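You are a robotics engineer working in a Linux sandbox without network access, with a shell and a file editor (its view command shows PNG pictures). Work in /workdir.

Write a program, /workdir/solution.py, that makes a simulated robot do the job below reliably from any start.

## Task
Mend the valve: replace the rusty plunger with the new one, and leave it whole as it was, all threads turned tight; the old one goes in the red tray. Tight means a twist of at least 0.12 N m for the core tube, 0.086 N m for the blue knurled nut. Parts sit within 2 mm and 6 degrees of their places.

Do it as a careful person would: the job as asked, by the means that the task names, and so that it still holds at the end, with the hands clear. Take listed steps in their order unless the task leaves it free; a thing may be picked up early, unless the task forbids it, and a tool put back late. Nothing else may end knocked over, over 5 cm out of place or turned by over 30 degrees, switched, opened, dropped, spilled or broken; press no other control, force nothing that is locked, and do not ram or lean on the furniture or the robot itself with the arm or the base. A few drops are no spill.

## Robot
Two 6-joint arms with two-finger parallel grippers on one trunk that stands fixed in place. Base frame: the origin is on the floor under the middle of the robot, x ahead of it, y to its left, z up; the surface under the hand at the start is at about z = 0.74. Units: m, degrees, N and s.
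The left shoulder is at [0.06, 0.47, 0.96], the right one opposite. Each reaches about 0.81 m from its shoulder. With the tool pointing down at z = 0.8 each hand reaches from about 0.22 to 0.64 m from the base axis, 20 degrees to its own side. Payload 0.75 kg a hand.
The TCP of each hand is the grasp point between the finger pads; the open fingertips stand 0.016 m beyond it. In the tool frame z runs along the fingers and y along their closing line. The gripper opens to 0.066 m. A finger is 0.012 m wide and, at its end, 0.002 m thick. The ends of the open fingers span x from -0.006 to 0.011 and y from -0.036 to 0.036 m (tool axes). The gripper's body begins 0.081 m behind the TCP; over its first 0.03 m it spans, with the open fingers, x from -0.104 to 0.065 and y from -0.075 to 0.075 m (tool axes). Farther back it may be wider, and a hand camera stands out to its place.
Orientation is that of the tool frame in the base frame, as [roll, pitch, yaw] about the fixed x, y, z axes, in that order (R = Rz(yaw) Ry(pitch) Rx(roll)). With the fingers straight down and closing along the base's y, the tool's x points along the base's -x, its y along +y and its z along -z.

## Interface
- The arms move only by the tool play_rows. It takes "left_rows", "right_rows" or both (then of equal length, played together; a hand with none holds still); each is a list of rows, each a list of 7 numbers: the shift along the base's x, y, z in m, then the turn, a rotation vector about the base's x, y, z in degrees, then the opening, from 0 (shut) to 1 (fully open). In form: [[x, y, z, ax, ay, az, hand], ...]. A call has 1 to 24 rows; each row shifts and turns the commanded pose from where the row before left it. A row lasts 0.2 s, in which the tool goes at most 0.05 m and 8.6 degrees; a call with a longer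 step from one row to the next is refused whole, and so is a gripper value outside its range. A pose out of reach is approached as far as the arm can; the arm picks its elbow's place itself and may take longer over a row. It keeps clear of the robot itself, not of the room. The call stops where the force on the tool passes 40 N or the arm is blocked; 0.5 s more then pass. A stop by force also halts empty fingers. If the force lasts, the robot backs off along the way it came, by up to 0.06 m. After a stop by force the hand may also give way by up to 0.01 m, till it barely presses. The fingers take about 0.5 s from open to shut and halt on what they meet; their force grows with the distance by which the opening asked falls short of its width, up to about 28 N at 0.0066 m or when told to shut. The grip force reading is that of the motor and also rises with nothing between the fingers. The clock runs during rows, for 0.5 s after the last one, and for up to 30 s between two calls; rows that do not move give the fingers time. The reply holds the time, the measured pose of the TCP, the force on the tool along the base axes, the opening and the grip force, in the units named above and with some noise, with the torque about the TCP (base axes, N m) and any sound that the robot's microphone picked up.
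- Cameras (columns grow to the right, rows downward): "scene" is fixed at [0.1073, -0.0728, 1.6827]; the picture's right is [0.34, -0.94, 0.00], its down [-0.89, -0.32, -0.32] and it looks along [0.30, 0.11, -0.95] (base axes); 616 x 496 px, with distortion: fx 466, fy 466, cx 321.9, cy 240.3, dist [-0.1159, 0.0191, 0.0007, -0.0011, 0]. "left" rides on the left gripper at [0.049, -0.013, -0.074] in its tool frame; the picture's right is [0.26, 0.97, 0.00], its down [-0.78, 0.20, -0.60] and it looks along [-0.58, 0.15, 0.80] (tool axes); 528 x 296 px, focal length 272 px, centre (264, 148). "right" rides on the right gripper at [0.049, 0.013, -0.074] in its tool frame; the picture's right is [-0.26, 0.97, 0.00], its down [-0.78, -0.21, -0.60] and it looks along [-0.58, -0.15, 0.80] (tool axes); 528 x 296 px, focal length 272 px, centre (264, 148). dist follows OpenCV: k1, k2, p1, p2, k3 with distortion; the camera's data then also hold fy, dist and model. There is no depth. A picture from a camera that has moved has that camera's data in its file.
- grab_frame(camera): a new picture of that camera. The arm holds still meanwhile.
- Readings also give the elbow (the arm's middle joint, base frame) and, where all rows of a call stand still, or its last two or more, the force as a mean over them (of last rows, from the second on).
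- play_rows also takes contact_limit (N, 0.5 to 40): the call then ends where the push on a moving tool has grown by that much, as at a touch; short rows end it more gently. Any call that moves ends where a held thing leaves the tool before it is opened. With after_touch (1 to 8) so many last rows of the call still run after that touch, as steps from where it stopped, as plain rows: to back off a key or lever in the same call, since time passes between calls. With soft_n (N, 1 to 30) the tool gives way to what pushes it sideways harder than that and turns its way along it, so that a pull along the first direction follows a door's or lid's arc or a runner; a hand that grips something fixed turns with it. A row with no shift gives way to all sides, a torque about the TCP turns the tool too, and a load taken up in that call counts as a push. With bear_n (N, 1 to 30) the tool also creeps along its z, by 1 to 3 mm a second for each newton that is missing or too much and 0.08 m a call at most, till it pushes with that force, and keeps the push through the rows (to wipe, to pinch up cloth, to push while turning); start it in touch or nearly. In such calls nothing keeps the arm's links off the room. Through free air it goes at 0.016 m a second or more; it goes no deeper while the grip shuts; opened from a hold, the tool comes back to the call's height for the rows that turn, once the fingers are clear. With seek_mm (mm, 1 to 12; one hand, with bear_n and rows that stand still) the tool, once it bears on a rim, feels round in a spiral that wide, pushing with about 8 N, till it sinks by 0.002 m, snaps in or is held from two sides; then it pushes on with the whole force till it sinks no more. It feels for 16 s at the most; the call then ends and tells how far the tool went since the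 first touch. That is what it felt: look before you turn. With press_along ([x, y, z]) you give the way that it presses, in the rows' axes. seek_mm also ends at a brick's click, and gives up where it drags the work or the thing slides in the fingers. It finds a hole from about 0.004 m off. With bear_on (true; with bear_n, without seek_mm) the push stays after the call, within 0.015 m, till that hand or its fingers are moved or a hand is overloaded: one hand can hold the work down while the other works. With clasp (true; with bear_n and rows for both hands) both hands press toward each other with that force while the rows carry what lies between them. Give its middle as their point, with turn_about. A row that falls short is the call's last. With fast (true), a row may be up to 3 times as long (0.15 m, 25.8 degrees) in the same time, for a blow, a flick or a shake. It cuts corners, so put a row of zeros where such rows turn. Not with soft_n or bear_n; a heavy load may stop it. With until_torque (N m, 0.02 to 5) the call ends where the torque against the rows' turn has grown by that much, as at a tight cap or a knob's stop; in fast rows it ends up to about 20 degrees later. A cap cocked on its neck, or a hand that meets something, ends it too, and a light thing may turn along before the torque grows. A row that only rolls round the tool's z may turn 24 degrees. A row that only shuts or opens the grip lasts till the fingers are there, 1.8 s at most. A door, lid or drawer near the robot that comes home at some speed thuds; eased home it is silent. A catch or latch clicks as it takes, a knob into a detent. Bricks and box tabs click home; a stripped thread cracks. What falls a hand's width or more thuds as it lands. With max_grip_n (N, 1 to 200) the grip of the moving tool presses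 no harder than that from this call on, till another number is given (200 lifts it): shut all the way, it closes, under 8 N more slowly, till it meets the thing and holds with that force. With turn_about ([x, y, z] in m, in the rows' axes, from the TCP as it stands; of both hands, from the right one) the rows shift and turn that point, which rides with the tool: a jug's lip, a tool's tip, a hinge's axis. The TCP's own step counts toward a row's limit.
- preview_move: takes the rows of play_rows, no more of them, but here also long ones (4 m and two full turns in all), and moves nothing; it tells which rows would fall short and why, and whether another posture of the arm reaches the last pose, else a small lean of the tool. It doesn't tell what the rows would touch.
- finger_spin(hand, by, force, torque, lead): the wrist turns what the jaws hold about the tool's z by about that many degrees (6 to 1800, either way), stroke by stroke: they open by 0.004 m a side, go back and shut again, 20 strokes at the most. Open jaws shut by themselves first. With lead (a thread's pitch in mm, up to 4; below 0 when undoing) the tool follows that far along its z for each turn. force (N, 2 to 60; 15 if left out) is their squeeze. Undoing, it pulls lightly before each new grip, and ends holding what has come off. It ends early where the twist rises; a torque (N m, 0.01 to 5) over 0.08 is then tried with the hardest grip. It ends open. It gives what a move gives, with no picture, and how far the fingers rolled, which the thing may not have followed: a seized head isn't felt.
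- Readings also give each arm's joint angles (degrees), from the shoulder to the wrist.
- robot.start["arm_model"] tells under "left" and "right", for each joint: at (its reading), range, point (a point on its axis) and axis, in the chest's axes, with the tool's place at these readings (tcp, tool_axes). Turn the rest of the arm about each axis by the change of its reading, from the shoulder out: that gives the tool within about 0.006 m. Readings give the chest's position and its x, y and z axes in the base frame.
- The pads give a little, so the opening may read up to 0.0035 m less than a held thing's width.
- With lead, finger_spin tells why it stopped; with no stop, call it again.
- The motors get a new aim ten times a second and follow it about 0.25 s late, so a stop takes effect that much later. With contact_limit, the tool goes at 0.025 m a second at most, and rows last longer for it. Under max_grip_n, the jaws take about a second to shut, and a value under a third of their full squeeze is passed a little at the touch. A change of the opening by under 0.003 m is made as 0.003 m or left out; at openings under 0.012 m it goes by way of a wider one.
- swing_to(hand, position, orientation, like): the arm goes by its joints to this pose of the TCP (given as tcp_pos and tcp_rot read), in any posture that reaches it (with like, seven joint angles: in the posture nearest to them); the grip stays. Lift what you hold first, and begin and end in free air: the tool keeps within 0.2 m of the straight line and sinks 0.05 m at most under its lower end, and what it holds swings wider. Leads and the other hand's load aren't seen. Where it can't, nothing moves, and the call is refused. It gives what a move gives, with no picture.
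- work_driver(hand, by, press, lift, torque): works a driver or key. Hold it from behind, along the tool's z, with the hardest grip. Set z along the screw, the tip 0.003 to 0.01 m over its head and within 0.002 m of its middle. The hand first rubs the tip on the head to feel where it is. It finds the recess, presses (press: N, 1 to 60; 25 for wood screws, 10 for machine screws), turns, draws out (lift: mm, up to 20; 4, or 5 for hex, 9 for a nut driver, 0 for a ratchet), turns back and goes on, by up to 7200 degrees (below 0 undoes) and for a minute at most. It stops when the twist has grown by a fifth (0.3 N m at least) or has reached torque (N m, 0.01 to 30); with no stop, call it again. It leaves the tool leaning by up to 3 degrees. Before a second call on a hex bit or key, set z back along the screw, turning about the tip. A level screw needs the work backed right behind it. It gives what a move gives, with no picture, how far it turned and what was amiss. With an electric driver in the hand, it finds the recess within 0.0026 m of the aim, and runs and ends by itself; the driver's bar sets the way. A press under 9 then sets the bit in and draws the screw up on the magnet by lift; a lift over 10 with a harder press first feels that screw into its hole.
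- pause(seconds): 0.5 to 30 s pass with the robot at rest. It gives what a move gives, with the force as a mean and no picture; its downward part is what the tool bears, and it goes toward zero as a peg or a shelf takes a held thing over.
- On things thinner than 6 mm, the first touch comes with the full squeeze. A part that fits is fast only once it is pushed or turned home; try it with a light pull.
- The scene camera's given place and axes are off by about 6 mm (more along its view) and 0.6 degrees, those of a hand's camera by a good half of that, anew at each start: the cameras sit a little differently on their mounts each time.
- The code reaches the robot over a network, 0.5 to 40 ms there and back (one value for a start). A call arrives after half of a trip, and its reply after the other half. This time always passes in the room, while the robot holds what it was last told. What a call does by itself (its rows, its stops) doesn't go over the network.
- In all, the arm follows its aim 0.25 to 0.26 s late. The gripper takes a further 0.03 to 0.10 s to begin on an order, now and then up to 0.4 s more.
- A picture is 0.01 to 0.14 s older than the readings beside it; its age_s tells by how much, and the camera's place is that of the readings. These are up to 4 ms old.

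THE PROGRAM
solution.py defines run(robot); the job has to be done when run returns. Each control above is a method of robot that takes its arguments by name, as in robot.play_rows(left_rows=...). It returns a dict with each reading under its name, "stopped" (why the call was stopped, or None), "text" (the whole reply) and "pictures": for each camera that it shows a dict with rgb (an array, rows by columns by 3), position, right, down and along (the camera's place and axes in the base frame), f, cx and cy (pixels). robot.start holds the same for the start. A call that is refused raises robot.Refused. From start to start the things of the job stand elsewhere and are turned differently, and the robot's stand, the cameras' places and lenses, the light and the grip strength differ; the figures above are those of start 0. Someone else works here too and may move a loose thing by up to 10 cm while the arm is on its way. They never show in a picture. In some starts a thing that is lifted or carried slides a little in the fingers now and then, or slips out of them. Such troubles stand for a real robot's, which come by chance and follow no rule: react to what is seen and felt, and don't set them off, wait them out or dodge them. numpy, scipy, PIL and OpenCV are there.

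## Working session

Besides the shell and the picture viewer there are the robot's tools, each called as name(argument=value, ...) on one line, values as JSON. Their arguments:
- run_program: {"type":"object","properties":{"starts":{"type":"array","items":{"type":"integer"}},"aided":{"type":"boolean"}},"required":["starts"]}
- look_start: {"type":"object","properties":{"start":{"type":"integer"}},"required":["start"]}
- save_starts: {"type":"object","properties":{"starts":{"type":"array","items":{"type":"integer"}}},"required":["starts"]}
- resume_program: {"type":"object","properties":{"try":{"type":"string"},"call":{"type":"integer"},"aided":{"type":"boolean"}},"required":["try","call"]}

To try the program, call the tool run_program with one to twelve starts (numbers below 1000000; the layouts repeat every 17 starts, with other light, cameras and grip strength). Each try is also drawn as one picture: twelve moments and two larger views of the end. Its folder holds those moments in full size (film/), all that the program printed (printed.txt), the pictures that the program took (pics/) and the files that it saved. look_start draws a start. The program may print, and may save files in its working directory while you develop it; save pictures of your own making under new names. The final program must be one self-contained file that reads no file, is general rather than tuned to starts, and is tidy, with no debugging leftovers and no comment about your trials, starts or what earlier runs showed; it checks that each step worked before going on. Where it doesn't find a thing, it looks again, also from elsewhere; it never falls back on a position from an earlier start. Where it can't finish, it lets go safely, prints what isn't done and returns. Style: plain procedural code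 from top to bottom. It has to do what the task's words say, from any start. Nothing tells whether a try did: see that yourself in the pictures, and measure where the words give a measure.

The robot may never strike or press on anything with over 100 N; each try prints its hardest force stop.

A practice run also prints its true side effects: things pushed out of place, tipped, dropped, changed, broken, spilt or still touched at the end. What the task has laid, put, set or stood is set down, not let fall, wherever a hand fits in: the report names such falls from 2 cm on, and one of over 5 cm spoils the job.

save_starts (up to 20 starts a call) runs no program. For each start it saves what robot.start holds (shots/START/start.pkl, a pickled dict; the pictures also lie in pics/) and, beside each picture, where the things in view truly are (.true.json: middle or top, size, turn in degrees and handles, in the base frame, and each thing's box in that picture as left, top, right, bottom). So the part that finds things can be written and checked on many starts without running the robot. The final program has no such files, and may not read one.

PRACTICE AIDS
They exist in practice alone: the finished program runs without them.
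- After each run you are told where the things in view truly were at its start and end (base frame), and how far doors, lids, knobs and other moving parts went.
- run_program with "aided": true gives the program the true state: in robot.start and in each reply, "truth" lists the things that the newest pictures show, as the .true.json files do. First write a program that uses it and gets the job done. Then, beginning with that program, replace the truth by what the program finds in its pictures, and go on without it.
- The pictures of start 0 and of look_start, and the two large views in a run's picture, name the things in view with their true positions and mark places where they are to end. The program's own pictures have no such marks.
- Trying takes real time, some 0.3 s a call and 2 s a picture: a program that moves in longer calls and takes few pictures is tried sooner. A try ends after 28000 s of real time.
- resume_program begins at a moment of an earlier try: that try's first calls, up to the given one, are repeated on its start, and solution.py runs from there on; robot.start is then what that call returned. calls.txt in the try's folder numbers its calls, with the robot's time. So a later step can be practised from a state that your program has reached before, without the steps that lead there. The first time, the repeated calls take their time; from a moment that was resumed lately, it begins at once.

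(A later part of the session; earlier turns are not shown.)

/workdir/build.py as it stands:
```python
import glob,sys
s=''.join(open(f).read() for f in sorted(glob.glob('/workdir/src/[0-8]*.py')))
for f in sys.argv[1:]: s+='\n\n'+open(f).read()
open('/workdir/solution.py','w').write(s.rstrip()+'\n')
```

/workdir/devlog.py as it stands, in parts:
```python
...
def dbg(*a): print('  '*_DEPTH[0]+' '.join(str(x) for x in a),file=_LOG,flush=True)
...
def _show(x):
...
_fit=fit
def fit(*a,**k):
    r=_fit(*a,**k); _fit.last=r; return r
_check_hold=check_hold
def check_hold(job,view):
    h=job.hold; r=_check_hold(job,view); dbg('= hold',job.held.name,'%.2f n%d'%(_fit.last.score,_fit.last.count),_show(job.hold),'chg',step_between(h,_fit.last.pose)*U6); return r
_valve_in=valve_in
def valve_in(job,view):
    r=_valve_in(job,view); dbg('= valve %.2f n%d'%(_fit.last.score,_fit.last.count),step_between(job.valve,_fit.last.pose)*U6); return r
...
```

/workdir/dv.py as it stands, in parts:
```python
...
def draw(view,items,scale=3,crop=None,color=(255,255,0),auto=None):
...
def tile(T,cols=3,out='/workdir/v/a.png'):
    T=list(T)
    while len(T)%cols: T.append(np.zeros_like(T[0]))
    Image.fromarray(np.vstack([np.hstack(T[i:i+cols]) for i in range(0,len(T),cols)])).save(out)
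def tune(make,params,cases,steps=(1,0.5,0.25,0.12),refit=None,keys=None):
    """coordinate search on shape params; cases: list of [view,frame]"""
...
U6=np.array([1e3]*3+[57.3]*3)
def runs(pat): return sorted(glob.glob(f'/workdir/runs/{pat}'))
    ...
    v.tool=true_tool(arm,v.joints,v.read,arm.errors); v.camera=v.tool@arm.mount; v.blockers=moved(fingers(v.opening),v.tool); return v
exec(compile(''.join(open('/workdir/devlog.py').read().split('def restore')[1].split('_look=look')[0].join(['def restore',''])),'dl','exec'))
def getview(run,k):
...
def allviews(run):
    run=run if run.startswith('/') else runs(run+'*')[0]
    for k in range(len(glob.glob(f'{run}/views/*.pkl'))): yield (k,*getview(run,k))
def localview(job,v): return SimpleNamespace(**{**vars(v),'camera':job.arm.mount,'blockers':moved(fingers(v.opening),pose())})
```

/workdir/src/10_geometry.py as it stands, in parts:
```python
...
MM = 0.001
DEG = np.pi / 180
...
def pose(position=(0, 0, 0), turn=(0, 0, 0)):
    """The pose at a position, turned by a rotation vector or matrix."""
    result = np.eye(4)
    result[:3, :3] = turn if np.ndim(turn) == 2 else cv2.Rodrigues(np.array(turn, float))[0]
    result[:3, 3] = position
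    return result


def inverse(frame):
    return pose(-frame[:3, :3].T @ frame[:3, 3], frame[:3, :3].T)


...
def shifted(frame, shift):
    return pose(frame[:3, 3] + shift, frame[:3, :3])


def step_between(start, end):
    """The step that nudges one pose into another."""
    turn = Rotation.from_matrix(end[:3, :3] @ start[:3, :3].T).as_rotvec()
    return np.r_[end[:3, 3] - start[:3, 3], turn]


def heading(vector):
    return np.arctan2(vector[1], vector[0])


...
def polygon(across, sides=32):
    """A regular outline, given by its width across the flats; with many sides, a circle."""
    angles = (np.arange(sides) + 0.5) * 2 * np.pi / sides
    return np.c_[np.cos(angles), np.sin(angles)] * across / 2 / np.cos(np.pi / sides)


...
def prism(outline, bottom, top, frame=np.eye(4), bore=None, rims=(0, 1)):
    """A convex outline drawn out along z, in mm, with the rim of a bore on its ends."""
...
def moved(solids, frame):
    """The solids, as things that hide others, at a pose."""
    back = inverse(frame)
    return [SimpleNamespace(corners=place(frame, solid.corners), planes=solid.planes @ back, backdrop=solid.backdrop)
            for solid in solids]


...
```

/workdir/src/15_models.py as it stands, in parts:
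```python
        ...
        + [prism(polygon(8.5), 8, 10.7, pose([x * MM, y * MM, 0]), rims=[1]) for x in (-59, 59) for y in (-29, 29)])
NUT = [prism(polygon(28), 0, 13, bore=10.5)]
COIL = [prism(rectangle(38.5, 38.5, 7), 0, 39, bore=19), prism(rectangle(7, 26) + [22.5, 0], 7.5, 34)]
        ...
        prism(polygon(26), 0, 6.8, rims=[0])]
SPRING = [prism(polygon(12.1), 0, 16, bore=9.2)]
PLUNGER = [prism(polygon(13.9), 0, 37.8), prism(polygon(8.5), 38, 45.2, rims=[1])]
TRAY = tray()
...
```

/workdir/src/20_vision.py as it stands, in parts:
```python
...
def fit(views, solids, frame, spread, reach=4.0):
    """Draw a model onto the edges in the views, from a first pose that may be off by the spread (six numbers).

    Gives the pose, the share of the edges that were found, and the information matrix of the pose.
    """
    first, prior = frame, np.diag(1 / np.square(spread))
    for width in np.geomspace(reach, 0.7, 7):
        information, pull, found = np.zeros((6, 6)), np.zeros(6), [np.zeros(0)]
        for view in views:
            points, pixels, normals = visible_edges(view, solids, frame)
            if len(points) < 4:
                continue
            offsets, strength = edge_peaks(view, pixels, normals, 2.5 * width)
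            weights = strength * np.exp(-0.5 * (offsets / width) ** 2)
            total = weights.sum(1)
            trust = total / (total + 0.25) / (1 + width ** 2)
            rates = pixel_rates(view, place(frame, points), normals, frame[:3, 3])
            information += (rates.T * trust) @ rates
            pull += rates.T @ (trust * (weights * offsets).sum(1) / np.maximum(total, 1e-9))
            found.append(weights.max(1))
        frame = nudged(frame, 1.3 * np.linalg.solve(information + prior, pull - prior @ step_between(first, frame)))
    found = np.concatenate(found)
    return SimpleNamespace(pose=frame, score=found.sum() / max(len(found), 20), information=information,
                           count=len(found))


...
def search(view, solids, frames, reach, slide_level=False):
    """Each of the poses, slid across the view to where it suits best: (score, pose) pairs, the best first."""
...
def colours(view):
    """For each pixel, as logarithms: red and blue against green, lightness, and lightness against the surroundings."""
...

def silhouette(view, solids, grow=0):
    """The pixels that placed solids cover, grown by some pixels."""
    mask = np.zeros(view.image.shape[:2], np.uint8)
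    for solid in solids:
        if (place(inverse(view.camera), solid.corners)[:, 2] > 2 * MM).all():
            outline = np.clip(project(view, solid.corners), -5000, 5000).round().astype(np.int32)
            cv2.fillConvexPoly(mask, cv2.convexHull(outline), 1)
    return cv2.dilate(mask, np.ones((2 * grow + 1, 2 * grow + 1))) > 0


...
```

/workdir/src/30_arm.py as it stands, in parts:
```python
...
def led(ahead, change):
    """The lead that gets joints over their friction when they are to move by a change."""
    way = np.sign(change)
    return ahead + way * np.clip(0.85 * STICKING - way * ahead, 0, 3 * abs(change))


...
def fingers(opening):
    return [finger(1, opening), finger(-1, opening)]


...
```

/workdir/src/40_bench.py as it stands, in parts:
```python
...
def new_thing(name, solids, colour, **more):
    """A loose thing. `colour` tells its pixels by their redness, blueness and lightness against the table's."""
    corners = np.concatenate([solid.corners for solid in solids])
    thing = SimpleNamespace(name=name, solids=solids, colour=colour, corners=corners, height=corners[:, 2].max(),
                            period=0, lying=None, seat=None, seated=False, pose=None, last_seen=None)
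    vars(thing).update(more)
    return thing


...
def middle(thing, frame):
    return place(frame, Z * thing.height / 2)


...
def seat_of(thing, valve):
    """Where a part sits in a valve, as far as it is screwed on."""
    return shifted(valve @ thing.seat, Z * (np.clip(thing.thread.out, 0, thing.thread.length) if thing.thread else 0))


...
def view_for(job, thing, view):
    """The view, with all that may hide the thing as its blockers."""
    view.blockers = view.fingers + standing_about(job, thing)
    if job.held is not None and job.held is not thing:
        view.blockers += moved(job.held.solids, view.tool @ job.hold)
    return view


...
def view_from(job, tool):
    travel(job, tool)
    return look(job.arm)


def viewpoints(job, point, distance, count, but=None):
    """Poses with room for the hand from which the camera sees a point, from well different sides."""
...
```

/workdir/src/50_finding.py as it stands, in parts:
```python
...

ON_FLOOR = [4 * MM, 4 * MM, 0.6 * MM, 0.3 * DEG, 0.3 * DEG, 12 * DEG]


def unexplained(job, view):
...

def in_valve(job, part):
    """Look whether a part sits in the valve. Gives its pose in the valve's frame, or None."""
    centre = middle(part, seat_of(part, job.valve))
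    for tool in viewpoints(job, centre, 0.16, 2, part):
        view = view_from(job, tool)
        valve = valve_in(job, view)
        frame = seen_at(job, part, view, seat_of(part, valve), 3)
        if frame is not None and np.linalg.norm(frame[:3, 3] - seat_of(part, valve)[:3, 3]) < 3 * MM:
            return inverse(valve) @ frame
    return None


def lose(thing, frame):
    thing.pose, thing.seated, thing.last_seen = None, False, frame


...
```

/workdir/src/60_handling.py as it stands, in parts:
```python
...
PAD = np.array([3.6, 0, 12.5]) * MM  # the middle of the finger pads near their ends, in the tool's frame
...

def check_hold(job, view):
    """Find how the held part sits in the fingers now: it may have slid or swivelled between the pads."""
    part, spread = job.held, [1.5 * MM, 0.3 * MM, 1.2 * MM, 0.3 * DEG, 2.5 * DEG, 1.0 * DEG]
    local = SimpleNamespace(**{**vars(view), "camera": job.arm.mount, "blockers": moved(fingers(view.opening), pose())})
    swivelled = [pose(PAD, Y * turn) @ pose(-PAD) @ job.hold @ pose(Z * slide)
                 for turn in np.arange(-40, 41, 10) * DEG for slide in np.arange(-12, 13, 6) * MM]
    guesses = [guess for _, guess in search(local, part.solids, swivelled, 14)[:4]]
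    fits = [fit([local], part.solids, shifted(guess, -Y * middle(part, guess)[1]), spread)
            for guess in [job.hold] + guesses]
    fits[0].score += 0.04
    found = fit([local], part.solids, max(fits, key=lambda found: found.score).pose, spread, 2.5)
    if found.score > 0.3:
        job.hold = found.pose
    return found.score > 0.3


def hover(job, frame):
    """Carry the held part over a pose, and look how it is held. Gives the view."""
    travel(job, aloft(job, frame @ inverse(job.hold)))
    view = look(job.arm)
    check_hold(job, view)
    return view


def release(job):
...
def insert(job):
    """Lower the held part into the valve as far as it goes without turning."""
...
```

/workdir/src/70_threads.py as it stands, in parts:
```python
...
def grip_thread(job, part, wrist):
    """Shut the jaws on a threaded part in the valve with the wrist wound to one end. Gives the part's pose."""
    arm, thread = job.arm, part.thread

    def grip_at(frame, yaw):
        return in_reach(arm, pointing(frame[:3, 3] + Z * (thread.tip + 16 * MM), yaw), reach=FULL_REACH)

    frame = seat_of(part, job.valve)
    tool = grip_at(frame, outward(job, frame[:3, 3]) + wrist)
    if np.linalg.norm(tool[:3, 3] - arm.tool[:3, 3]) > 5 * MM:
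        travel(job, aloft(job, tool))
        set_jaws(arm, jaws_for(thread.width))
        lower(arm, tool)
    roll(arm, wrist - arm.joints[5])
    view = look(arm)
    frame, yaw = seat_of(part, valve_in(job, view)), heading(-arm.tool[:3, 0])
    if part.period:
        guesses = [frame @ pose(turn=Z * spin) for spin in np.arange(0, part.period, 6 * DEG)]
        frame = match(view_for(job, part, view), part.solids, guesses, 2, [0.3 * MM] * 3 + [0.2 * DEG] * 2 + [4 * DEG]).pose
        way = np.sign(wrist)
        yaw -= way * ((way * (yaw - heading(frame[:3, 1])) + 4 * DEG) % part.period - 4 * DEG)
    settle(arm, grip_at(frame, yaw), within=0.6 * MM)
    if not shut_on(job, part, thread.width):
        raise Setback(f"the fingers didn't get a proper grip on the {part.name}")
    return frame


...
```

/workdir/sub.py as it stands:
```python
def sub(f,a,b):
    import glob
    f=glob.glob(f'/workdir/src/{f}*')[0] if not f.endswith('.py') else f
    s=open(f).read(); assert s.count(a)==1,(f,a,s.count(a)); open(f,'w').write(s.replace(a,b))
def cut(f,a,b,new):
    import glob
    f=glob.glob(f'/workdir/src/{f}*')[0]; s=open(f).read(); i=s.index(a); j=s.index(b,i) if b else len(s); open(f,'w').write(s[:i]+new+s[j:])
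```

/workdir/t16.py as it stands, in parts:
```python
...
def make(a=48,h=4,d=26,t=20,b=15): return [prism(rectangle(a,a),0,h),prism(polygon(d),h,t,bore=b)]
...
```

View /workdir/v/a.png

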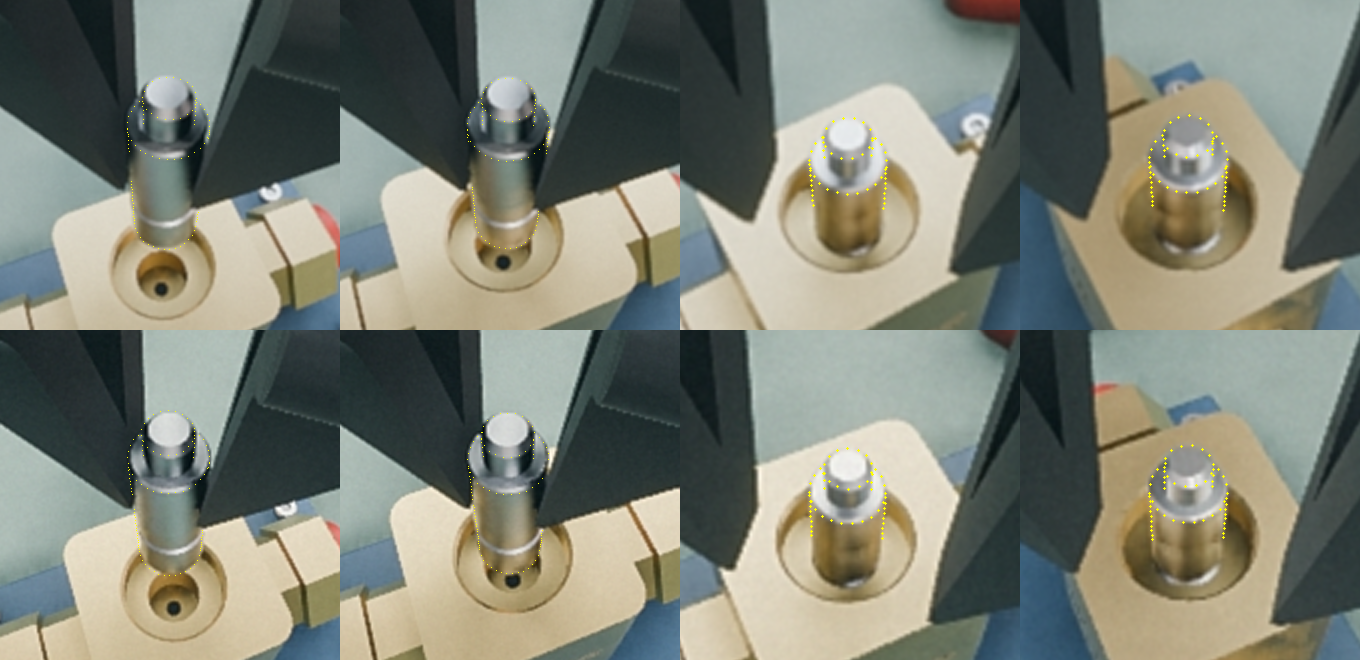

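```bash
cd /workdir && python - <<'E'
from sub import *
cut('50','def in_valve','def lose','''def in_valve(job, part):
    """Look whether a part sits in the valve. Gives its pose in the valve's frame, or None."""
    for tool in viewpoints(job, middle(part, seat_of(part, job.valve)), 0.16, 2, part):
        view = view_from(job, tool)
        valve = valve_in(job, view)
        found = fit([view_for(job, part, view)], part.solids, seat_of(part, valve), IN_VALVE, 3)
        if found.score > 0.42 and np.linalg.norm(found.pose[:3, 3] - seat_of(part, valve)[:3, 3]) < 2 * MM:
            return inverse(valve) @ found.pose
    return None


''')
sub('50','12 * DEG]\n','12 * DEG]\nIN_VALVE = [0.4 * MM, 0.4 * MM, 1.5 * MM, 0.5 * DEG, 0.5 * DEG, 5 * DEG]\n')
sub('50','''        found = fit([view_for(job, part, view)], part.solids, seat_of(part, valve), IN_VALVE, 3)
''','''        found = match(view_for(job, part, view), part.solids, spins_in(part, valve), 1, IN_VALVE)
''')
sub('50','def in_valve','''def spins_in(part, valve):
    """The poses that a seated part may have: turned any way if it is six-sided, and a little if it is the coil."""
    spins = np.arange(-30, 30, 6) if part.period else [0]
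    return [seat_of(part, valve) @ pose(turn=Z * spin * DEG) for spin in spins]


def in_valve''')
cut('70','    frame, yaw = seat_of','        way = np','''    valve, yaw = valve_in(job, view), heading(-arm.tool[:3, 0])
    frame = seat_of(part, valve)
    if part.period:
        frame = match(view_for(job, part, view), part.solids, spins_in(part, valve), 1, IN_VALVE).pose
        frame = pose(seat_of(part, valve)[:3, 3], Z * heading(frame[:3, 0]))
''')
E
cat >> devlog.py <<'E'
_match=match
def match(*a,**k):
    r=_match(*a,**k)
    if _STACK and _STACK[-1] in('in_valve','grip_thread','study_valve'): dbg('= match',_show(r))
    return r
_SET=[]; _print=print; _MAXSET=3
def print(*a,**k):
    _print(*a,**k)
    if not k and a[0].startswith('Setback'):
        _SET.append(1); dbg('#####',*a,'call',_CALLS[0])
        if len(_SET)>=_MAXSET: raise KeyError('enough')
_run=run
def run(robot):
    try: _run(robot)
    except KeyError as e:
        if 'enough' not in str(e): raise
    _pk.dump(_TRUTH,open('truth.pkl','wb'))
E
python build.py devlog.py; grep -h -B1 'convincing.*True' runs/032_start[13]/dev.txt | grep -A1 leads | grep convincing | tail -n +2 | cut -c1-100 | head -30
```

```text
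      = convincing fit 0.47 m0.36 n22 <[304.2 166.1 747.8] z[-63  77   0] y131> -> True
      = convincing fit 0.54 m0.40 n15 <[ 486.8 -145.9  747.7] z[-74 -67   0] y93> -> True
      = convincing fit 0.49 m0.42 n14 <[ 239.7 -139.8  747.7] z[87 49  0] y-152> -> True
      = convincing fit 0.40 m0.23 n10 <[ 410.1 -137.5  747.7] z[  6 100   0] y86> -> True
      = convincing fit 0.40 m0.22 n16 <[ 412.6 -135.4  747.7] z[  6 100   0] y87> -> True
      = convincing fit 0.49 m0.42 n14 <[216.5   8.  747.7] z[79 61  0] y-137> -> True
      = convincing fit 0.39 m0.30 n15 <[412.1 -82.2 747.7] z[-99 -14   0] y13> -> True
      = convincing fit 0.49 m0.42 n14 <[215.7  -0.9 747.7] z[80 60  0] y-137> -> True
      = convincing fit 0.44 m0.29 n17 <[ 444.5 -115.2  747.7] z[-78 -63   0] y38> -> True
      = convincing fit 0.49 m0.42 n14 <[196.7 -72.1 747.7] z[86 50  0] y-147> -> True
      = convincing fit 0.44 m0.30 n12 <[ 297.8 -125.   747.7] z[100   1   0] y179> -> True
      = convincing fit 0.54 m0.42 n15 <[ 479.  -142.7  747.7] z[-75 -66   0] y62> -> True
      = convincing fit 0.44 m0.36 n17 <[250.1 -92.9 747.7] z[-89 -45   0] y24> -> True
      = convincing fit 0.42 m0.34 n13 <[ 442.1 -153.   747.7] z[73 68  0] y-144> -> True
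    = convincing fit 0.63 m0.25 n108 <[321.2 203.6 739.4] z[  0   0 100] y-4> -> True
      = convincing fit 0.39 m0.22 n25 <[267.9 386.5 746.7] z[-87  50   0] y147> -> True
      = convincing fit 0.41 m0.26 n25 <[562.9 360.7 746.6] z[  -1 -100    0] y92> -> True
      = convincing fit 0.40 m0.23 n25 <[471.3 257.6 746.6] z[79 61  0] y37> -> True
      = convincing fit 0.69 m0.31 n25 <[ 532.6 -211.2  746.6] z[-100    1    0] y-4> -> True
      = convincing fit 0.38 m0.29 n12 <[582.6 140.6 746.6] z[-76  65   0] y155> -> True
      = convincing fit 0.41 m0.27 n24 <[486.5 154.  746.7] z[87 49  0] y21> -> True
      = convincing fit 0.44 m0.21 n23 <[262.2 390.9 746.7] z[-85  52   0] y143> -> True
```

run_program(starts=[1,3], aided=true)

```text
start 1: the program ran to its end; ended at 925 s after 603 calls; force stops 0; side effects: none; picture: runs/033_start1/film.png
truly, at the start (base frame, m): new plunger middle [0.475, 0.166, 0.763], turned -125.0 degrees; black coil middle [0.375, 0.151, 0.834], turned -90.0 degrees; core tube middle [0.375, 0.155, 0.83], turned -90.0 degrees; blue knurled nut middle [0.375, 0.155, 0.86], turned -90.0 degrees; reject tray top [0.449, 0.016, 0.744], turned -129.0 degrees; plunger holder middle [0.345, -0.035, 0.75], turned -90.0 degrees; red tray middle [0.449, 0.016, 0.752], turned -129.0 degrees; red lead middle [0.283, -0.311, 0.745]; blue lead middle [0.313, -0.323, 0.746]
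truly, at the end (base frame, m): new plunger middle [0.375, 0.155, 0.805], turned -155.0 degrees; plunger spring middle [0.364, 0.167, 0.81], turned -78.0 degrees; black coil middle [0.272, 0.066, 0.76], turned -89.0 degrees; core tube middle [0.27, 0.24, 0.774], turned -178.0 degrees; blue knurled nut middle [0.374, 0.289, 0.747], turned -152.0 degrees; rusty plunger middle [0.45, 0.016, 0.767], turned -91.0 degrees; reject tray top [0.449, 0.016, 0.744], turned -129.0 degrees; plunger holder middle [0.345, -0.035, 0.75], turned -90.0 degrees; red tray middle [0.449, 0.016, 0.752], turned -129.0 degrees; red lead middle [0.283, -0.311, 0.745]; blue lead middle [0.313, -0.323, 0.746]; blue plug middle [0.336, -0.373, 0.747], turned -90.0 degrees; red plug middle [0.336, -0.419, 0.747], turned -90.0 degrees
Setback: the spring isn't in its place
Setback: the spring is nowhere to be seen
Setback: the spring is nowhere to be seen

start 3: the program ran to its end; ended at 906 s after 600 calls; force stops 0; side effects: none; picture: runs/033_start3/film.png
truly, at the start (base frame, m): new plunger middle [0.307, 0.199, 0.763], turned 118.0 degrees; black coil middle [0.375, 0.201, 0.834], turned -90.0 degrees; core tube middle [0.375, 0.205, 0.83], turned -90.0 degrees; blue knurled nut middle [0.375, 0.205, 0.86], turned -90.0 degrees; reject tray top [0.446, 0.058, 0.744], turned 113.0 degrees; plunger holder middle [0.345, 0.015, 0.75], turned -90.0 degrees; red tray middle [0.446, 0.058, 0.752], turned 113.0 degrees; red lead middle [0.283, -0.261, 0.745]; blue lead middle [0.313, -0.273, 0.746]; blue plug middle [0.336, -0.323, 0.747], turned -90.0 degrees
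truly, at the end (base frame, m): new plunger middle [0.375, 0.205, 0.805], turned 73.0 degrees; plunger spring middle [0.361, 0.214, 0.81], turned -77.0 degrees; black coil middle [0.51, 0.198, 0.76], turned -106.0 degrees; core tube middle [0.27, 0.122, 0.774], turned 180.0 degrees; blue knurled nut middle [0.376, 0.341, 0.747], turned -157.0 degrees; rusty plunger middle [0.445, 0.058, 0.767], turned -91.0 degrees; reject tray top [0.446, 0.058, 0.744], turned 113.0 degrees; red tray middle [0.446, 0.058, 0.752], turned 113.0 degrees; plunger holder middle [0.345, 0.015, 0.75], turned -90.0 degrees; blue plug middle [0.336, -0.323, 0.747], turned -90.0 degrees; red plug middle [0.336, -0.369, 0.747], turned -90.0 degrees; blue lead middle [0.313, -0.273, 0.746]; red lead middle [0.283, -0.261, 0.745]; valve leaflet middle [0.678, 0.197, 0.873], turned -99.0 degrees; wiring chart middle [0.684, -0.395, 0.873], turned -90.0 degrees
Setback: stopped in row 5 (left hand): the held thing left the tool; the commanded pose is now the measured one
Setback: the spring isn't in its place
Setback: the spring is nowhere to be seen
```

```bash
cd /workdir; sed -i 's/found.sum() \/ max(len(found), 20)/found.sum() \/ max(len(found), 40)/' src/20_vision.py; sed -n '/> rebuild/,$p' runs/033_start1/dev.txt | sed -n '/> take spring/,/#####/p' | cut -c1-130 | grep -v '^ *look' | head -70
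```

```text
  > take spring <[ 3.6  0.  19. ] z[   0    0 -100] y30> call 416
    .  586.1 [490.4 238.  864.8] q6 21 F [-5.7, 2.2, -1.0] Tz -0.07 op 0.0245 0.1  
    .  587.2 [491.7 237.1 862.4] q6 20 F [0.2, -0.3, 1.4] Tz -0.07 op 0.0245 0.0  
    .  588.1 [491.6 237.2 862.2] q6 20 F [0.3, -0.6, 0.8] Tz -0.07 op 0.0245 0.0  
    = convincing fit 0.75 m0.45 n39 <[486.2 238.4 740.8] z[ -1   1 100] y141> -> True
    .  589.8 [490.4 239.  783.9] q6 21 F [1.0, -0.1, 0.6] Tz -0.03 op 0.0245 0.0  
    = convincing fit 0.68 m0.55 n65 <[486.4 238.7 740.9] z[ -1   1 100] y143> -> True
    > lower <[489.9 238.3 759.9] z[   1   -1 -100] y173> call 422
      .  591.0 [489.4 239.4 776.4] q6 21 F [0.8, -0.9, 2.5] Tz -0.09 op 0.0245 0.1  
      .  592.1 [489.2 238.4 769.7] q6 21 F [-0.1, 0.6, 1.9] Tz -0.08 op 0.0245 0.1  
      .  593.3 [488.  238.5 763.4] q6 21 F [-1.1, -0.3, 0.6] Tz -0.08 op 0.0245 0.0  
      .  594.4 [489.9 239.3 761.4] q6 22 F [1.1, -0.2, 2.7] Tz -0.02 op 0.0245 0.0  
      .  595.5 [488.8 238.8 760.2] q6 21 F [-2.2, 2.0, 2.2] Tz -0.07 op 0.0245 0.1  
    < lower 0.000272
      .  597.4 [488.7 238.4 759.8] q6 22 F [0.8, 0.4, 3.2] Tz 0.02 op 0.0118 10.5  
      .  598.3 [488.7 238.5 759.8] q6 22 F [0.0, 0.1, 4.1] Tz 0.03 op 0.0118 11.2  
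    = shut_on spring 0.0121 -> True
    .  599.7 [486.6 240.1 766.5] q6 22 F [-0.1, -0.7, -3.2] Tz -0.03 op 0.0118 12.0  
  > insert  call 430
    .  601.3 [489.4 238.4 865.5] q6 22 F [0.4, -0.1, -2.6] Tz -0.05 op 0.0118 11.6  
    .  603.4 [383.4 147.7 868.6] q6 0 F [4.2, -5.4, -0.7] Tz 0.07 op 0.0118 11.2  
    .  604.3 [383.4 151.2 868.7] q6 -1 F [-1.1, 0.2, 0.8] Tz 0.04 op 0.0118 11.0  
    = hold spring 0.55 n65 <[ 1.7 -0.  19.7] z[   5   -1 -100] y29> chg [-0.8 -0.1  0.8 -0.2 -2.9 -0.1]
    .  605.6 [384.4 151.2 859.1] q6 -1 F [-3.9, 4.0, -0.1] Tz -0.04 op 0.0118 11.4  
    = hold spring 0.68 n65 <[-7.5  0.5 20.7] z[ 55  -1 -84] y34> chg [ -9.2   0.5   1.1   0.1 -30.4   0.2]
    = valve 0.69 n357 [ 0.3  0.3  0.2  0.  -0.2 -0.1]
    > lower <[383.9 149.4 842.3] z[-39  39 -84] y134> call 436
      .  607.0 [378.7 157.2 856.8] q6 0 F [0.9, -0.5, 1.5] Tz 0.04 op 0.0118 11.7  
      .  608.1 [376.3 157.4 854.1] q6 -0 F [-1.1, 0.6, 0.8] Tz 0.05 op 0.0118 11.6  
      .  609.2 [375.3 157.  852. ] q6 -0 F [0.8, -1.0, 1.1] Tz 0.06 op 0.0118 11.6  
      .  610.3 [376.  158.2 850.7] q6 0 F [-1.0, 1.1, 0.5] Tz 0.08 op 0.0118 12.0  
      .  611.5 [376.6 157.5 850.4] q6 -0 F [1.2, -1.0, 1.2] Tz 0.02 op 0.0118 11.1  
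      .  612.6 [376.2 157.4 848.5] q6 -0 F [-1.2, 1.0, 1.0] Tz 0.05 op 0.0118 11.9  
      .  613.7 [376.5 157.8 847.2] q6 0 F [0.6, -1.3, 1.8] Tz 0.1 op 0.0118 11.3  
      .  614.8 [375.4 157.5 845.5] q6 0 F [1.5, -1.0, 1.4] Tz 0.07 op 0.0118 11.0  
      .  615.9 [373.7 159.2 843.2] q6 0 F [-2.5, 3.1, 0.6] Tz 0.05 op 0.0118 11.6  
      .  617.0 [374.  158.8 841.5] q6 0 F [1.0, -0.2, 0.3] Tz 0.1 op 0.0118 11.2  
    < lower -0.0006029
  .  618.2 [374.2 158.6 841.4] q6 0 F [0.0, -1.5, -0.5] Tz -0.08 op 0.0118 11.4  
  .  619.3 [374.  158.8 841.5] q6 0 F [-0.4, 0.4, 0.1] Tz -0.1 op 0.0239 0.0  
  .  620.6 [373.8 158.6 860.6] q6 0 F [-0.7, 0.4, -3.5] Tz -0.05 op 0.0239 0.1  
  > in_valve spring call 449
    .  621.5 [374.  158.6 871.3] q6 0 F [0.6, -0.4, -2.4] Tz -0.06 op 0.0239 0.1  
    .  622.7 [358.2 163.5 893.9] q6 3 F [3.8, -3.2, -1.2] Tz 0.01 op 0.0239 0.1  
    .  623.8 [357.3 164.9 893.4] q6 3 F [2.4, -3.4, -1.7] Tz -0.05 op 0.0239 0.0  
    = valve 0.66 n392 [-0.1  0.6  0.1  0.1 -0.1 -0. ]
    = match fit 0.29 m0.00 n41 <[379.9 154.1 820.6] z[  0   0 100] y89>
    .  627.9 [370.1 131.  895.7] q6 95 F [-4.1, 4.7, -0.5] Tz -0.08 op 0.0239 0.0  
    .  629.0 [369.3 129.5 893.5] q6 94 F [-2.8, 4.0, 0.4] Tz -0.08 op 0.0239 0.1  
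    = valve 0.67 n343 [-0.6 -0.4  0.2  0.   0.   0.1]
    = match fit 0.30 m0.00 n48 <[378.9 152.5 821.1] z[  0   0 100] y91>
! rebuild the spring isn't in its place
##### Setback: the spring isn't in its place call 456
```

```bash
cd /workdir && grep -n -B14 -A14 'left the tool' runs/033_start3/dev.txt | cut -c1-150 | grep -v 'look ' | head -42; grep -h '= hold' runs/03[23]*/dev.txt | cut -c1-120 | sort -k3,3 -s | awk '{$1="";$2="";print}'
```

```text
240-      = shut_on nut 0.028 -> True
241-    < grip_thread <[389.8 210.1 860.6] z[  0   0 100] y91>
242-    .  303.5 [388.9 209.6 879.7] q6 159 F [1.8, -1.6, 1.6] Tz -0.06 op 0.0267 32.9  
243-      .  304.6 [388.8 209.4 879.7] q6 158 F [-0.8, -0.9, -1.4] Tz -0.08 op 0.0267 33.4  
244-      .  305.9 [388.3 209.3 888.1] q6 158 F [0.4, 0.3, -4.2] Tz -0.11 op 0.0267 33.1  
245-    = comes_off  -> True
246-    .  307.2 [388.2 209.2 905.2] q6 158 F [-0.3, -0.4, -4.0] Tz -0.05 op 0.0267 33.0  
247-  > park  call 186
248-    .  314.6 [389.4 343.9 902.2] q6 4 F [4.8, -1.9, -0.6] Tz 0.04 op 0.0261 32.8  
249-    .  315.5 [389.5 344.8 900.5] q6 2 F [-4.3, 0.6, -0.4] Tz 0.05 op 0.0261 33.3  
251-    = hold nut 0.74 n91 <[-2.2  0.2 24.1] z[  -1    0 -100] y-111> chg [-2.9  0.2  6.1 -0.   0.4 -0. ]
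252-    = is_clear  -> True
253-    > put_down <[389.3 344.4 739.4] z[  0   0 100] y-90> call 190
254:      .  317.1 [387.2 344.6 792. ] q6 2 F [1.4, 0.8, 2.3] Tz -0.04 op 0.0 25.6 stopped in row 5 (left hand): the held thing left the tool; the com
255:    ! put_down stopped in row 5 (left hand): the held thing left the tool; the commanded pose is now the measured one
256:  ! park stopped in row 5 (left hand): the held thing left the tool; the commanded pose is now the measured one
257:! strip stopped in row 5 (left hand): the held thing left the tool; the commanded pose is now the measured one
258:##### Setback: stopped in row 5 (left hand): the held thing left the tool; the commanded pose is now the measured one call 191
259-> free_hand  call 191
260-  .  318.0 [387.4 344.6 791.8] q6 2 F [1.2, 0.1, -0.2] Tz -0.01 op 0.0 25.2  
261-  .  319.1 [388.1 344.6 791.7] q6 2 F [1.6, -0.5, -0.7] Tz -0.07 op 0.0 25.6  
262-  .  320.2 [387.7 343.9 791.4] q6 2 F [1.1, -0.1, 0.3] Tz -0.04 op 0.0099 0.0  
263-  .  322.3 [385.5 345.  895.6] q6 3 F [-0.3, 0.8, -3.9] Tz -0.06 op 0.0099 0.0  
264-> strip  call 195
265-  > hunt nut call 195
266-    .  327.3 [398.9 440.4 923.8] q6 -103 F [-0.5, 0.1, -2.3] Tz 0.02 op 0.0099 0.1  
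267-    .  328.4 [401.3 438.  926.5] q6 -103 F [-3.7, 1.2, -0.7] Tz 0.01 op 0.0099 0.1  
269-    .  333.6 [296.6 354.2 926.9] q6 7 F [4.2, -1.3, -0.1] Tz -0.08 op 0.0099 0.0  
270-    .  334.5 [294.1 354.7 924.3] q6 8 F [-0.1, 0.8, 2.2] Tz -0.02 op 0.0099 0.0  
272-    .  338.8 [376.6 249.  922.4] q6 107 F [-3.8, 4.5, -1.2] Tz -0.05 op 0.0099 0.0  
  coil 0.51 n240 <[ 2.9 0.6 28.2] z[ 1 -1 -100] y-179> chg [ 0.3 0.3 -0.8 0.1 0.7 0.7]
  coil 0.50 n237 <[ 2.6 -0.1 29.3] z[ -1 -1 -100] y-179> chg [ 0.1 -0.2 -0.7 -0.1 0.5 0.5]
  coil 0.51 n241 <[ 3.1 0.2 27.9] z[ 0 0 -100] y-180> chg [ 1. 0.2 -0.7 0.1 0.7 0.1]
  coil 0.51 n239 <[ 2.1 -0.2 27.4] z[ 0 0 -100] y-180> chg [ 0.1 -0.3 -0.5 -0.1 -0.2 -0.1]
  core tube 0.62 n287 <[-0. 0.3 24.5] z[ 1 0 -100] y-150> chg [-0.2 0.3 0.2 -0.1 -0.3 0.4]
  core tube 0.72 n284 <[-0.5 -0.2 24.4] z[ 1 -1 -100] y-150> chg [-0.9 0. -0.1 -0.8 -0.4 0.2]
  core tube 0.57 n286 <[ 0.2 -0.1 24.8] z[ -3 1 -100] y-89> chg [ 0.7 -0.2 0.3 0.9 1.2 0.7]
  core tube 0.70 n267 <[-0.4 -0.3 27.9] z[ -3 0 -100] y-90> chg [ 0.3 -0.2 2.8 -0.5 1.9 -0.1]
  new plunger 0.63 n79 <[ 2.1 0.5 38.9] z[ -1 -1 -100] y-172> chg [-0.3 0.3 -0. 0.1 -0.7 -0. ]
  new plunger 0.66 n80 <[ 2.5 0.7 38.7] z[ -1 -1 -100] y-172> chg [ 0.5 0.2 -0.2 -0.2 0.6 -0. ]
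  new plunger 0.70 n82 <[ 2.7 -0.3 41. ] z[ 1 0 -100] y145> chg [-0.9 -0.2 0.8 0.1 -0.8 -0.2]
  new plunger 0.70 n82 <[ 3. -0.2 41. ] z[ 0 0 -100] y145> chg [ 0.2 0.1 0.1 -0.2 0.5 -0.1]
  new plunger 0.59 n78 <[ 0.7 0.2 38.5] z[ 1 0 -100] y163> chg [-0.4 0.2 0.4 0.1 -0.1 -0.1]
  new plunger 0.61 n78 <[ 0.9 0.4 38.7] z[ 0 0 -100] y162> chg [ 0.2 0.2 0.2 -0.1 0.5 -0.1]
  new plunger 0.67 n82 <[ 2.5 -0.3 41. ] z[ 0 0 -100] y180> chg [-0.3 -0.3 0.7 0.2 -0.2 -0.1]
  new plunger 0.65 n81 <[ 2.9 -0.2 40.8] z[ -1 0 -100] y180> chg [ 0.4 0.1 -0.2 -0. 0.3 0.1]
  nut 0.74 n96 <[-3. 0.8 21.7] z[ 0 1 -100] y-114> chg [-3. 0.8 2.6 0. 0.3 0.1]
  nut 0.69 n97 <[-2.1 0.3 22.5] z[ -1 0 -100] y-111> chg [-2.5 0.3 3. 0. 0.6 0.1]
  nut 0.72 n99 <[-3.6 0.6 22.5] z[ -1 0 -100] y-115> chg [-3.3 0.6 2.8 0.1 1. -0.1]
  nut 0.74 n91 <[-2.2 0.2 24.1] z[ -1 0 -100] y-111> chg [-2.9 0.2 6.1 -0. 0.4 -0. ]
  rusty plunger 0.70 n81 <[ 7.8 0.2 40.3] z[-16 1 -99] y45> chg [-0.7 0.3 1.5 0.1 -0.4 -0.2]
  rusty plunger 0.63 n81 <[ 0.5 -0.2 39.5] z[ 3 0 -100] y45> chg [-1.1 -0.3 0.6 0.1 -1. -0.1]
  rusty plunger 0.70 n79 <[ 5.1 0. 41.7] z[-16 0 -99] y46> chg [-1.1 -0.1 1. 0.3 -1.9 -0.5]
  rusty plunger 0.64 n81 <[ 2.1 -0.2 40.3] z[ 1 0 -100] y45> chg [-1.1 -0.2 0.8 -0.4 -0.7 -0. ]
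  spring 0.64 n64 <[ 1. 0. 19.4] z[ 2 0 -100] y45> chg [-0.7 0. 0.3 -0.1 -1.1 0. ]
  spring 0.64 n64 <[ 0.9 -0.4 19.1] z[ 3 0 -100] y45> chg [-1.6 -0.4 0.5 -0.2 -1.3 -0.1]
  spring 0.59 n63 <[ 2.8 -0. 19.8] z[ 1 -1 -100] y46> chg [ 0.6 -0.1 1.5 -0.1 -0.4 0.1]
  spring 0.55 n65 <[ 1.7 -0. 19.7] z[ 5 -1 -100] y29> chg [-0.8 -0.1 0.8 -0.2 -2.9 -0.1]
  spring 0.68 n65 <[-7.5 0.5 20.7] z[ 55 -1 -84] y34> chg [ -9.2 0.5 1.1 0.1 -30.4 0.2]
  spring 0.58 n65 <[ 2.1 -0.2 19.1] z[ 4 -1 -100] y45> chg [-1.1 -0.3 0.4 -0.2 -2.3 -0.1]
  spring 0.61 n65 <[ 1.7 -0.3 18.6] z[ 5 0 -100] y41> chg [-1.1 -0.3 0.4 -0.1 -2.9 -0.1]
  spring 0.70 n60 <[-10.2 0.3 24.6] z[ 54 -1 -84] y46> chg [-11.8 0.6 6. -0.1 -29.4 -0.2]
```

```bash
cd /workdir && cat > t21.py <<'E'
from dv import *
cases={}
T=[]
for run in runs('03[123]*'):
    last=None
    for k,job,v in allviews(run):
        if k>55: break
        if job.held and job.held.name!=last and not (job.held is job.nut and '033_start3' in run):
            cases.setdefault(job.held.name.split()[-1],[]).append([localview(job,v),job.hold,job.hold])
        if job.held is job.spring and v.stack[-1]=='insert': T.append(draw(localview(job,v),[(SPRING,job.hold)],4,auto=(300,330)))
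        last=job.held and job.held.name
        if k in (6,7,16) and k>3 and job.valve is not None:
            W=valve_in(job,v); view_for(job,job.nut,v); cases.setdefault('nut',[]).append([v,W@job.nut.seat,W@job.nut.seat])
tile(T,4)
def go(name,make,p):
    C=cases[name]
    def refit(S):
        for c in C: c[1]=fit([c[0]],S,c[2],[.0003,.0002,.00005,.003,.01,.01],2.5).pose
    refit(make(**p)); p=tune(make,p,[c[:2] for c in C],steps=(.5,.25),refit=None); refit(make(**p)); p=tune(make,p,[c[:2] for c in C],steps=(.25,.12,.06)); print(name,len(C),p)
    F=[fit([c[0]],make(**p),c[2],[1.5*MM,.3*MM,1.2*MM,.3*DEG,2.5*DEG,DEG]) for c in C if not hasattr(c[0],'x') and abs(c[2][2,3])<.1]
    print('   ',np.mean([f.score for f in F]),*[ (step_between(c[2],f.pose)*U6)[[0,2,4]].round(1) for c,f in zip([c for c in C if abs(c[2][2,3])<.1],F)])
go('nut',lambda d,z0,z1,b:[prism(polygon(d),z0,z1,bore=b)],dict(d=27.4,z0=1,z1=13,b=10.5))
go('plunger',lambda d,z0,z1,s,z2:[prism(polygon(d),z0,z1),prism(polygon(s),z1+.2,z2,rims=[1])],dict(d=13.9,z0=0,z1=37.8,s=8.5,z2=45.2))
go('spring',lambda d,z0,z1,b:[prism(polygon(d),z0,z1,bore=b)],dict(d=12.1,z0=0,z1=16,b=9.2))
E
python t21.py
```

```text
nut 19 {'d': 26.84, 'z0': 1.07, 'z1': 13.31, 'b': 10.38}
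    0.7317170577306269 [-0.7 -0.2  0.4] [-0.9 -0.3  0.3] [-0.4 -0.   0.4] [-1.1 -0.2  1.1]
plunger 9 {'d': 13.46, 'z0': 0.06, 'z1': 37.92, 's': 8.63, 'z2': 44.64}
    0.6563114633113385 [-0.2 -0.1 -0.8] [ 0.1 -0.1 -0.4] [ 0.4 -1.  -0.3] [-0.5 -0.1 -0.5] [-0.3  0.2 -0.4] [-0.4  0.  -1.3] [ 0.3 -1.  -0.1] [-0.4 -0.4 -0.4] [0.1 0.2 0.3]
spring 7 {'d': 11.35, 'z0': 0.12, 'z1': 15.0, 'b': 9.45}
    0.6020058306562914 [ 0.1 -0.2  0.1] [-0.4 -0.1 -0.1] [-0.9  0.5 -0.5] [ 0.1  0.6 -1. ] [-0.1  0.1 -0. ] [-0.5  0.5  0. ] [-0.8  0.7 -0. ]
```

View /workdir/v/a.png

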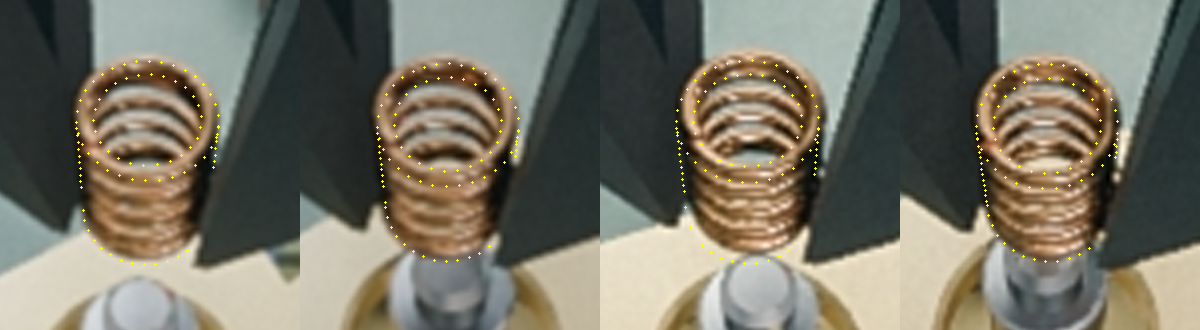

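```bash
cd /workdir && python - <<'E'
from sub import *
sub('15','prism(polygon(28), 0, 13, bore=10.5)','prism(polygon(26.9), 1, 13.2, bore=10.4)')
sub('15','prism(polygon(12.1), 0, 16, bore=9.2)','prism(polygon(11.5), 0, 15.2, bore=9.4)')
sub('15','prism(polygon(13.9), 0, 37.8), prism(polygon(8.5), 38, 45.2','prism(polygon(13.5), 0, 37.9), prism(polygon(8.6), 38, 44.8')
sub('40','np.concatenate([solid.corners for solid in solids])','np.concatenate([solid.corners for solid in solids] + [np.zeros((1, 3))])')
cut('60','def check_hold','def hover','''def check_hold(job, view):
    """Find how the held part sits in the fingers now: it may have slid or swivelled between the pads."""
    part, spread = job.held, [1.2 * MM, 0.3 * MM, 1.2 * MM, 0.3 * DEG, 1.5 * DEG, 1.0 * DEG]
    local = SimpleNamespace(**{**vars(view), "camera": job.arm.mount, "blockers": moved(fingers(view.opening), pose())})
    down = -view.tool[2, :3]

    def merit(score, hold):
        change = step_between(job.hold, hold)
        slide = middle(part, hold) - middle(part, job.hold)
        return score - 0.3 * np.linalg.norm(change[3:]) - 5 * np.linalg.norm(slide) - 10 * np.linalg.norm(
            np.cross(slide, down))

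    swivelled = [pose(PAD + down * slide, Y * turn) @ pose(-PAD) @ job.hold
                 for turn in np.arange(-40, 41, 8) * DEG for slide in np.arange(-4, 17, 4) * MM]
    guesses = sorted(search(local, part.solids, swivelled, 6), key=lambda guess: -merit(*guess))[:4]
    fits = [fit([local], part.solids, shifted(guess, -Y * middle(part, guess)[1]), spread)
            for guess in [job.hold] + [guess for _, guess in guesses]]
    found = max(fits, key=lambda found: merit(found.score, found.pose))
    if found.score > 0.3:
        job.hold = found.pose
    return found.score > 0.3


''')
E
python - <<'E'
import sys; sys.path.insert(0,'/workdir')
from sub import *
sub('/workdir/devlog.py',"dbg('= hold',job.held.name,'%.2f n%d'%(_fit.last.score,_fit.last.count),_show(job.hold),'chg',step_between(h,_fit.last.pose)*U6)","dbg('= hold',job.held.name,r,_show(job.hold),'chg',step_between(h,job.hold)*U6)")
E
cat > t22.py <<'E'
from dv import *
rng=np.random.default_rng(0); R={}
for run in runs('03[23]*'):
    for k,job,v in allviews(run):
        if k>60: break
        if job.held:
            h0=job.hold; n=job.held.name; check_hold(job,v); h=job.hold; out=[(step_between(h0,h)*U6)[[0,2,4]].round(1)]
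            for sl,sw in ((4,0),(9,0),(2,12),(3,-25)):
                job.hold=pose(PAD,-Y*sw*DEG)@pose(-PAD-Z*sl*MM)@h; check_hold(job,v); e=(step_between(h,job.hold)*U6)[[0,2,4]]; out.append('ok' if (abs(e)<[1,1.5,2.5]).all() else e.round(0))
            R.setdefault(n,[]).append(out)
for n,o in R.items():
    print(n)
    for x in o: print('  ',*x)
E
python t22.py
```

```text
nut
   [-1.  -0.3  0.3] ok ok ok ok
   [-0.5  0.   0.5] ok ok ok ok
   [-1.2 -0.2  1. ] ok ok ok ok
   [-1.   3.3  0.5] ok ok ok ok
coil
   [ 0.5 -0.9  1.7] ok ok ok ok
   [ 0.2 -1.2  0.5] ok ok ok ok
   [ 1.  -0.8  0.6] ok ok ok ok
   [ 0.  -0.4 -0.2] ok ok ok [ 5. -4. 24.]
core tube
   [-0.1  0.2  0.3] ok ok ok ok
   [-0.8 -0.  -0.3] ok ok ok ok
   [-0.1  0.7 -0.9] ok ok ok ok
   [0.4 2.7 1.8] ok ok ok ok
spring
   [-0.6 -0.2 -0.1] [-0. -4. -8.] [ 0. -5. -9.] [ -0.  -5. -11.] [ 1.  2. 17.]
   [ 0.4 -2.9  0.7] ok ok [ -1.  -2. -12.] [-1.  5. 17.]
   [-1.2  0.2 -8.3] [ 1. -2. -0.] [ 1. -2.  0.] [ -1.  -3. -12.] [ 1.  5. 25.]
   [0.2 0.2 7.9] ok ok [ -1.  -2. -12.] [-0.  4. 24.]
   [-1.7  3.4 -0.2] [ 1. -4. -0.] [ 1. -4. -1.] [ -1.  -3. -12.] [ 3. -2. 25.]
   [-0.7  0.7 -0.2] [ 1. -3.  1.] [ 1. -3.  1.] [ -1.  -4. -12.] [-0.  4. 25.]
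   [ 0.5 -2.9  0.4] [ 1. -2.  1.] ok [ -2.  -2. -13.] [-2.  5.  9.]
   [-1.3 -0.1 -0.6] [ 1. -3. -1.] ok [ -2.  -2. -12.] [ 1.  5. 25.]
rusty plunger
   [-0.   0.1 -0.4] ok ok ok ok
   [ 0.5 -0.9  0.1] ok ok ok ok
   [-0.6 -0.1 -0.6] ok ok ok ok
   [ 0.4 -0.4  0.4] ok ok ok ok
   [-0.5  0.2 -1.4] ok ok ok ok
   [ 0.5 -0.6  0.5] ok ok ok ok
   [-0.5 -0.2 -0.5] ok ok ok ok
   [ 0.4 -0.6  0.2] ok ok ok ok
new plunger
   [ 0.3 -0.9 -0.5] ok ok [ 1. -3. -1.] ok
   [ 1.  -1.   0.7] ok ok [-2. -1. -3.] ok
   [-0.4  0.3 -0.5] ok ok [-0. -3. -3.] ok
   [ 1.2 -2.   0.3] ok ok [-3. -1. -4.] ok
   [ 0.3 -0.9 -0.3] ok ok ok ok
   [ 1.3 -2.2 -0.1] ok ok [-4.  1. -5.] ok
   [0.  0.2 0.1] ok ok [-5.  1. -5.] ok
   [ 1.3 -2.4 -0.1] ok ok [-2. -1. -4.] ok
```

```bash
cd /workdir && cat > t23.py <<'E'
from dv import *
T=[];U=[]
for run in runs('03[23]*'):
    for k,job,v in allviews(run):
        if k>60: break
        if job.held is job.spring:
            l=localview(job,v); T.append(draw(l,[(SPRING,job.hold)],2.6,auto=(160,200)))
            c=colours(v)[...,:3]-job.table_colour; l.image=np.dstack([c[...,0]*400]*3); U.append(draw(l,[(SPRING,job.hold)],2.6,auto=(160,200),color=(0,0,255)))
tile(T+U,len(T))
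E
python t23.py
```

```text
(no output)
```

View /workdir/v/a.png

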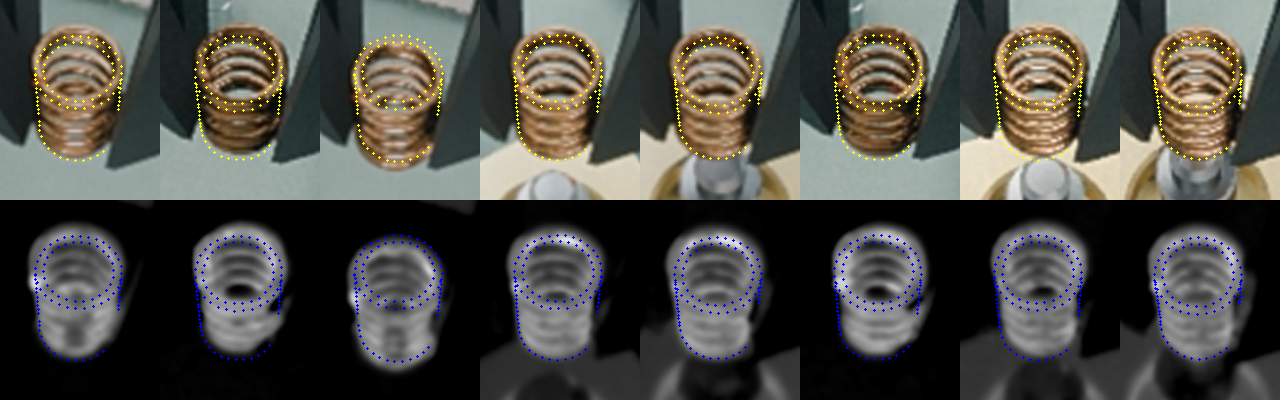

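```bash
cd /workdir && python - <<'E'
from sub import *
sub('15','prism(polygon(11.5), 0, 15.2, bore=9.4)','prism(polygon(12.1), 0, 16, bore=9.2)')
sub('60','''    down = -view.tool[2, :3]
''','''    if part is job.spring:
        local.image, local.maps = filled_red(view.image), None
    down = -view.tool[2, :3]
''')
sub('20','def silhouette','''def filled_red(image):
    """The picture's redness with narrow gaps filled, which leaves a spring's outline without its many turns."""
    disc = cv2.getStructuringElement(cv2.MORPH_ELLIPSE, (9, 9))
    return np.dstack([cv2.morphologyEx(image[..., 0] - image[..., 1], cv2.MORPH_CLOSE, disc)] * 3)


def silhouette''')
E
sed -i 's/        if job.held:/        if job.held is job.spring:/' t22.py; python t22.py; sed -i 's/l.image=np.dstack(\[c\[...,0\]\*400\]\*3)/l.image=filled_red(v.image)*3+50; check_hold(job,v)/' t23.py; python t23.py
```

```text
spring
   [-0.6 -0.7 -0.7] ok ok [ -2.  -2. -12.] [ 1. -2. 25.]
   [-1.2 -0.2 -0.1] ok ok [ -2.  -1. -11.] [ 1. -2. 25.]
   [ 0.5  1.1 -0.7] ok ok [ 0. -1. -3.] ok
   [-0.6  0.  -0.4] ok ok [ 0. -1. -3.] ok
   [-0.1 -0.8  1. ] ok ok [ -1.  -3. -12.] [ 2. -2. 25.]
   [-1.1  0.1 -0.1] ok ok [ -2.  -1. -12.] [-1.  4.  8.]
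   [-1.2 -0.2 -0.3] ok ok [-0. -1. -3.] [ 1. -2. 25.]
   [ 0.2 -1.9  0.2] ok ok [-2.  1. -4.] [ 1. -2. 25.]
```

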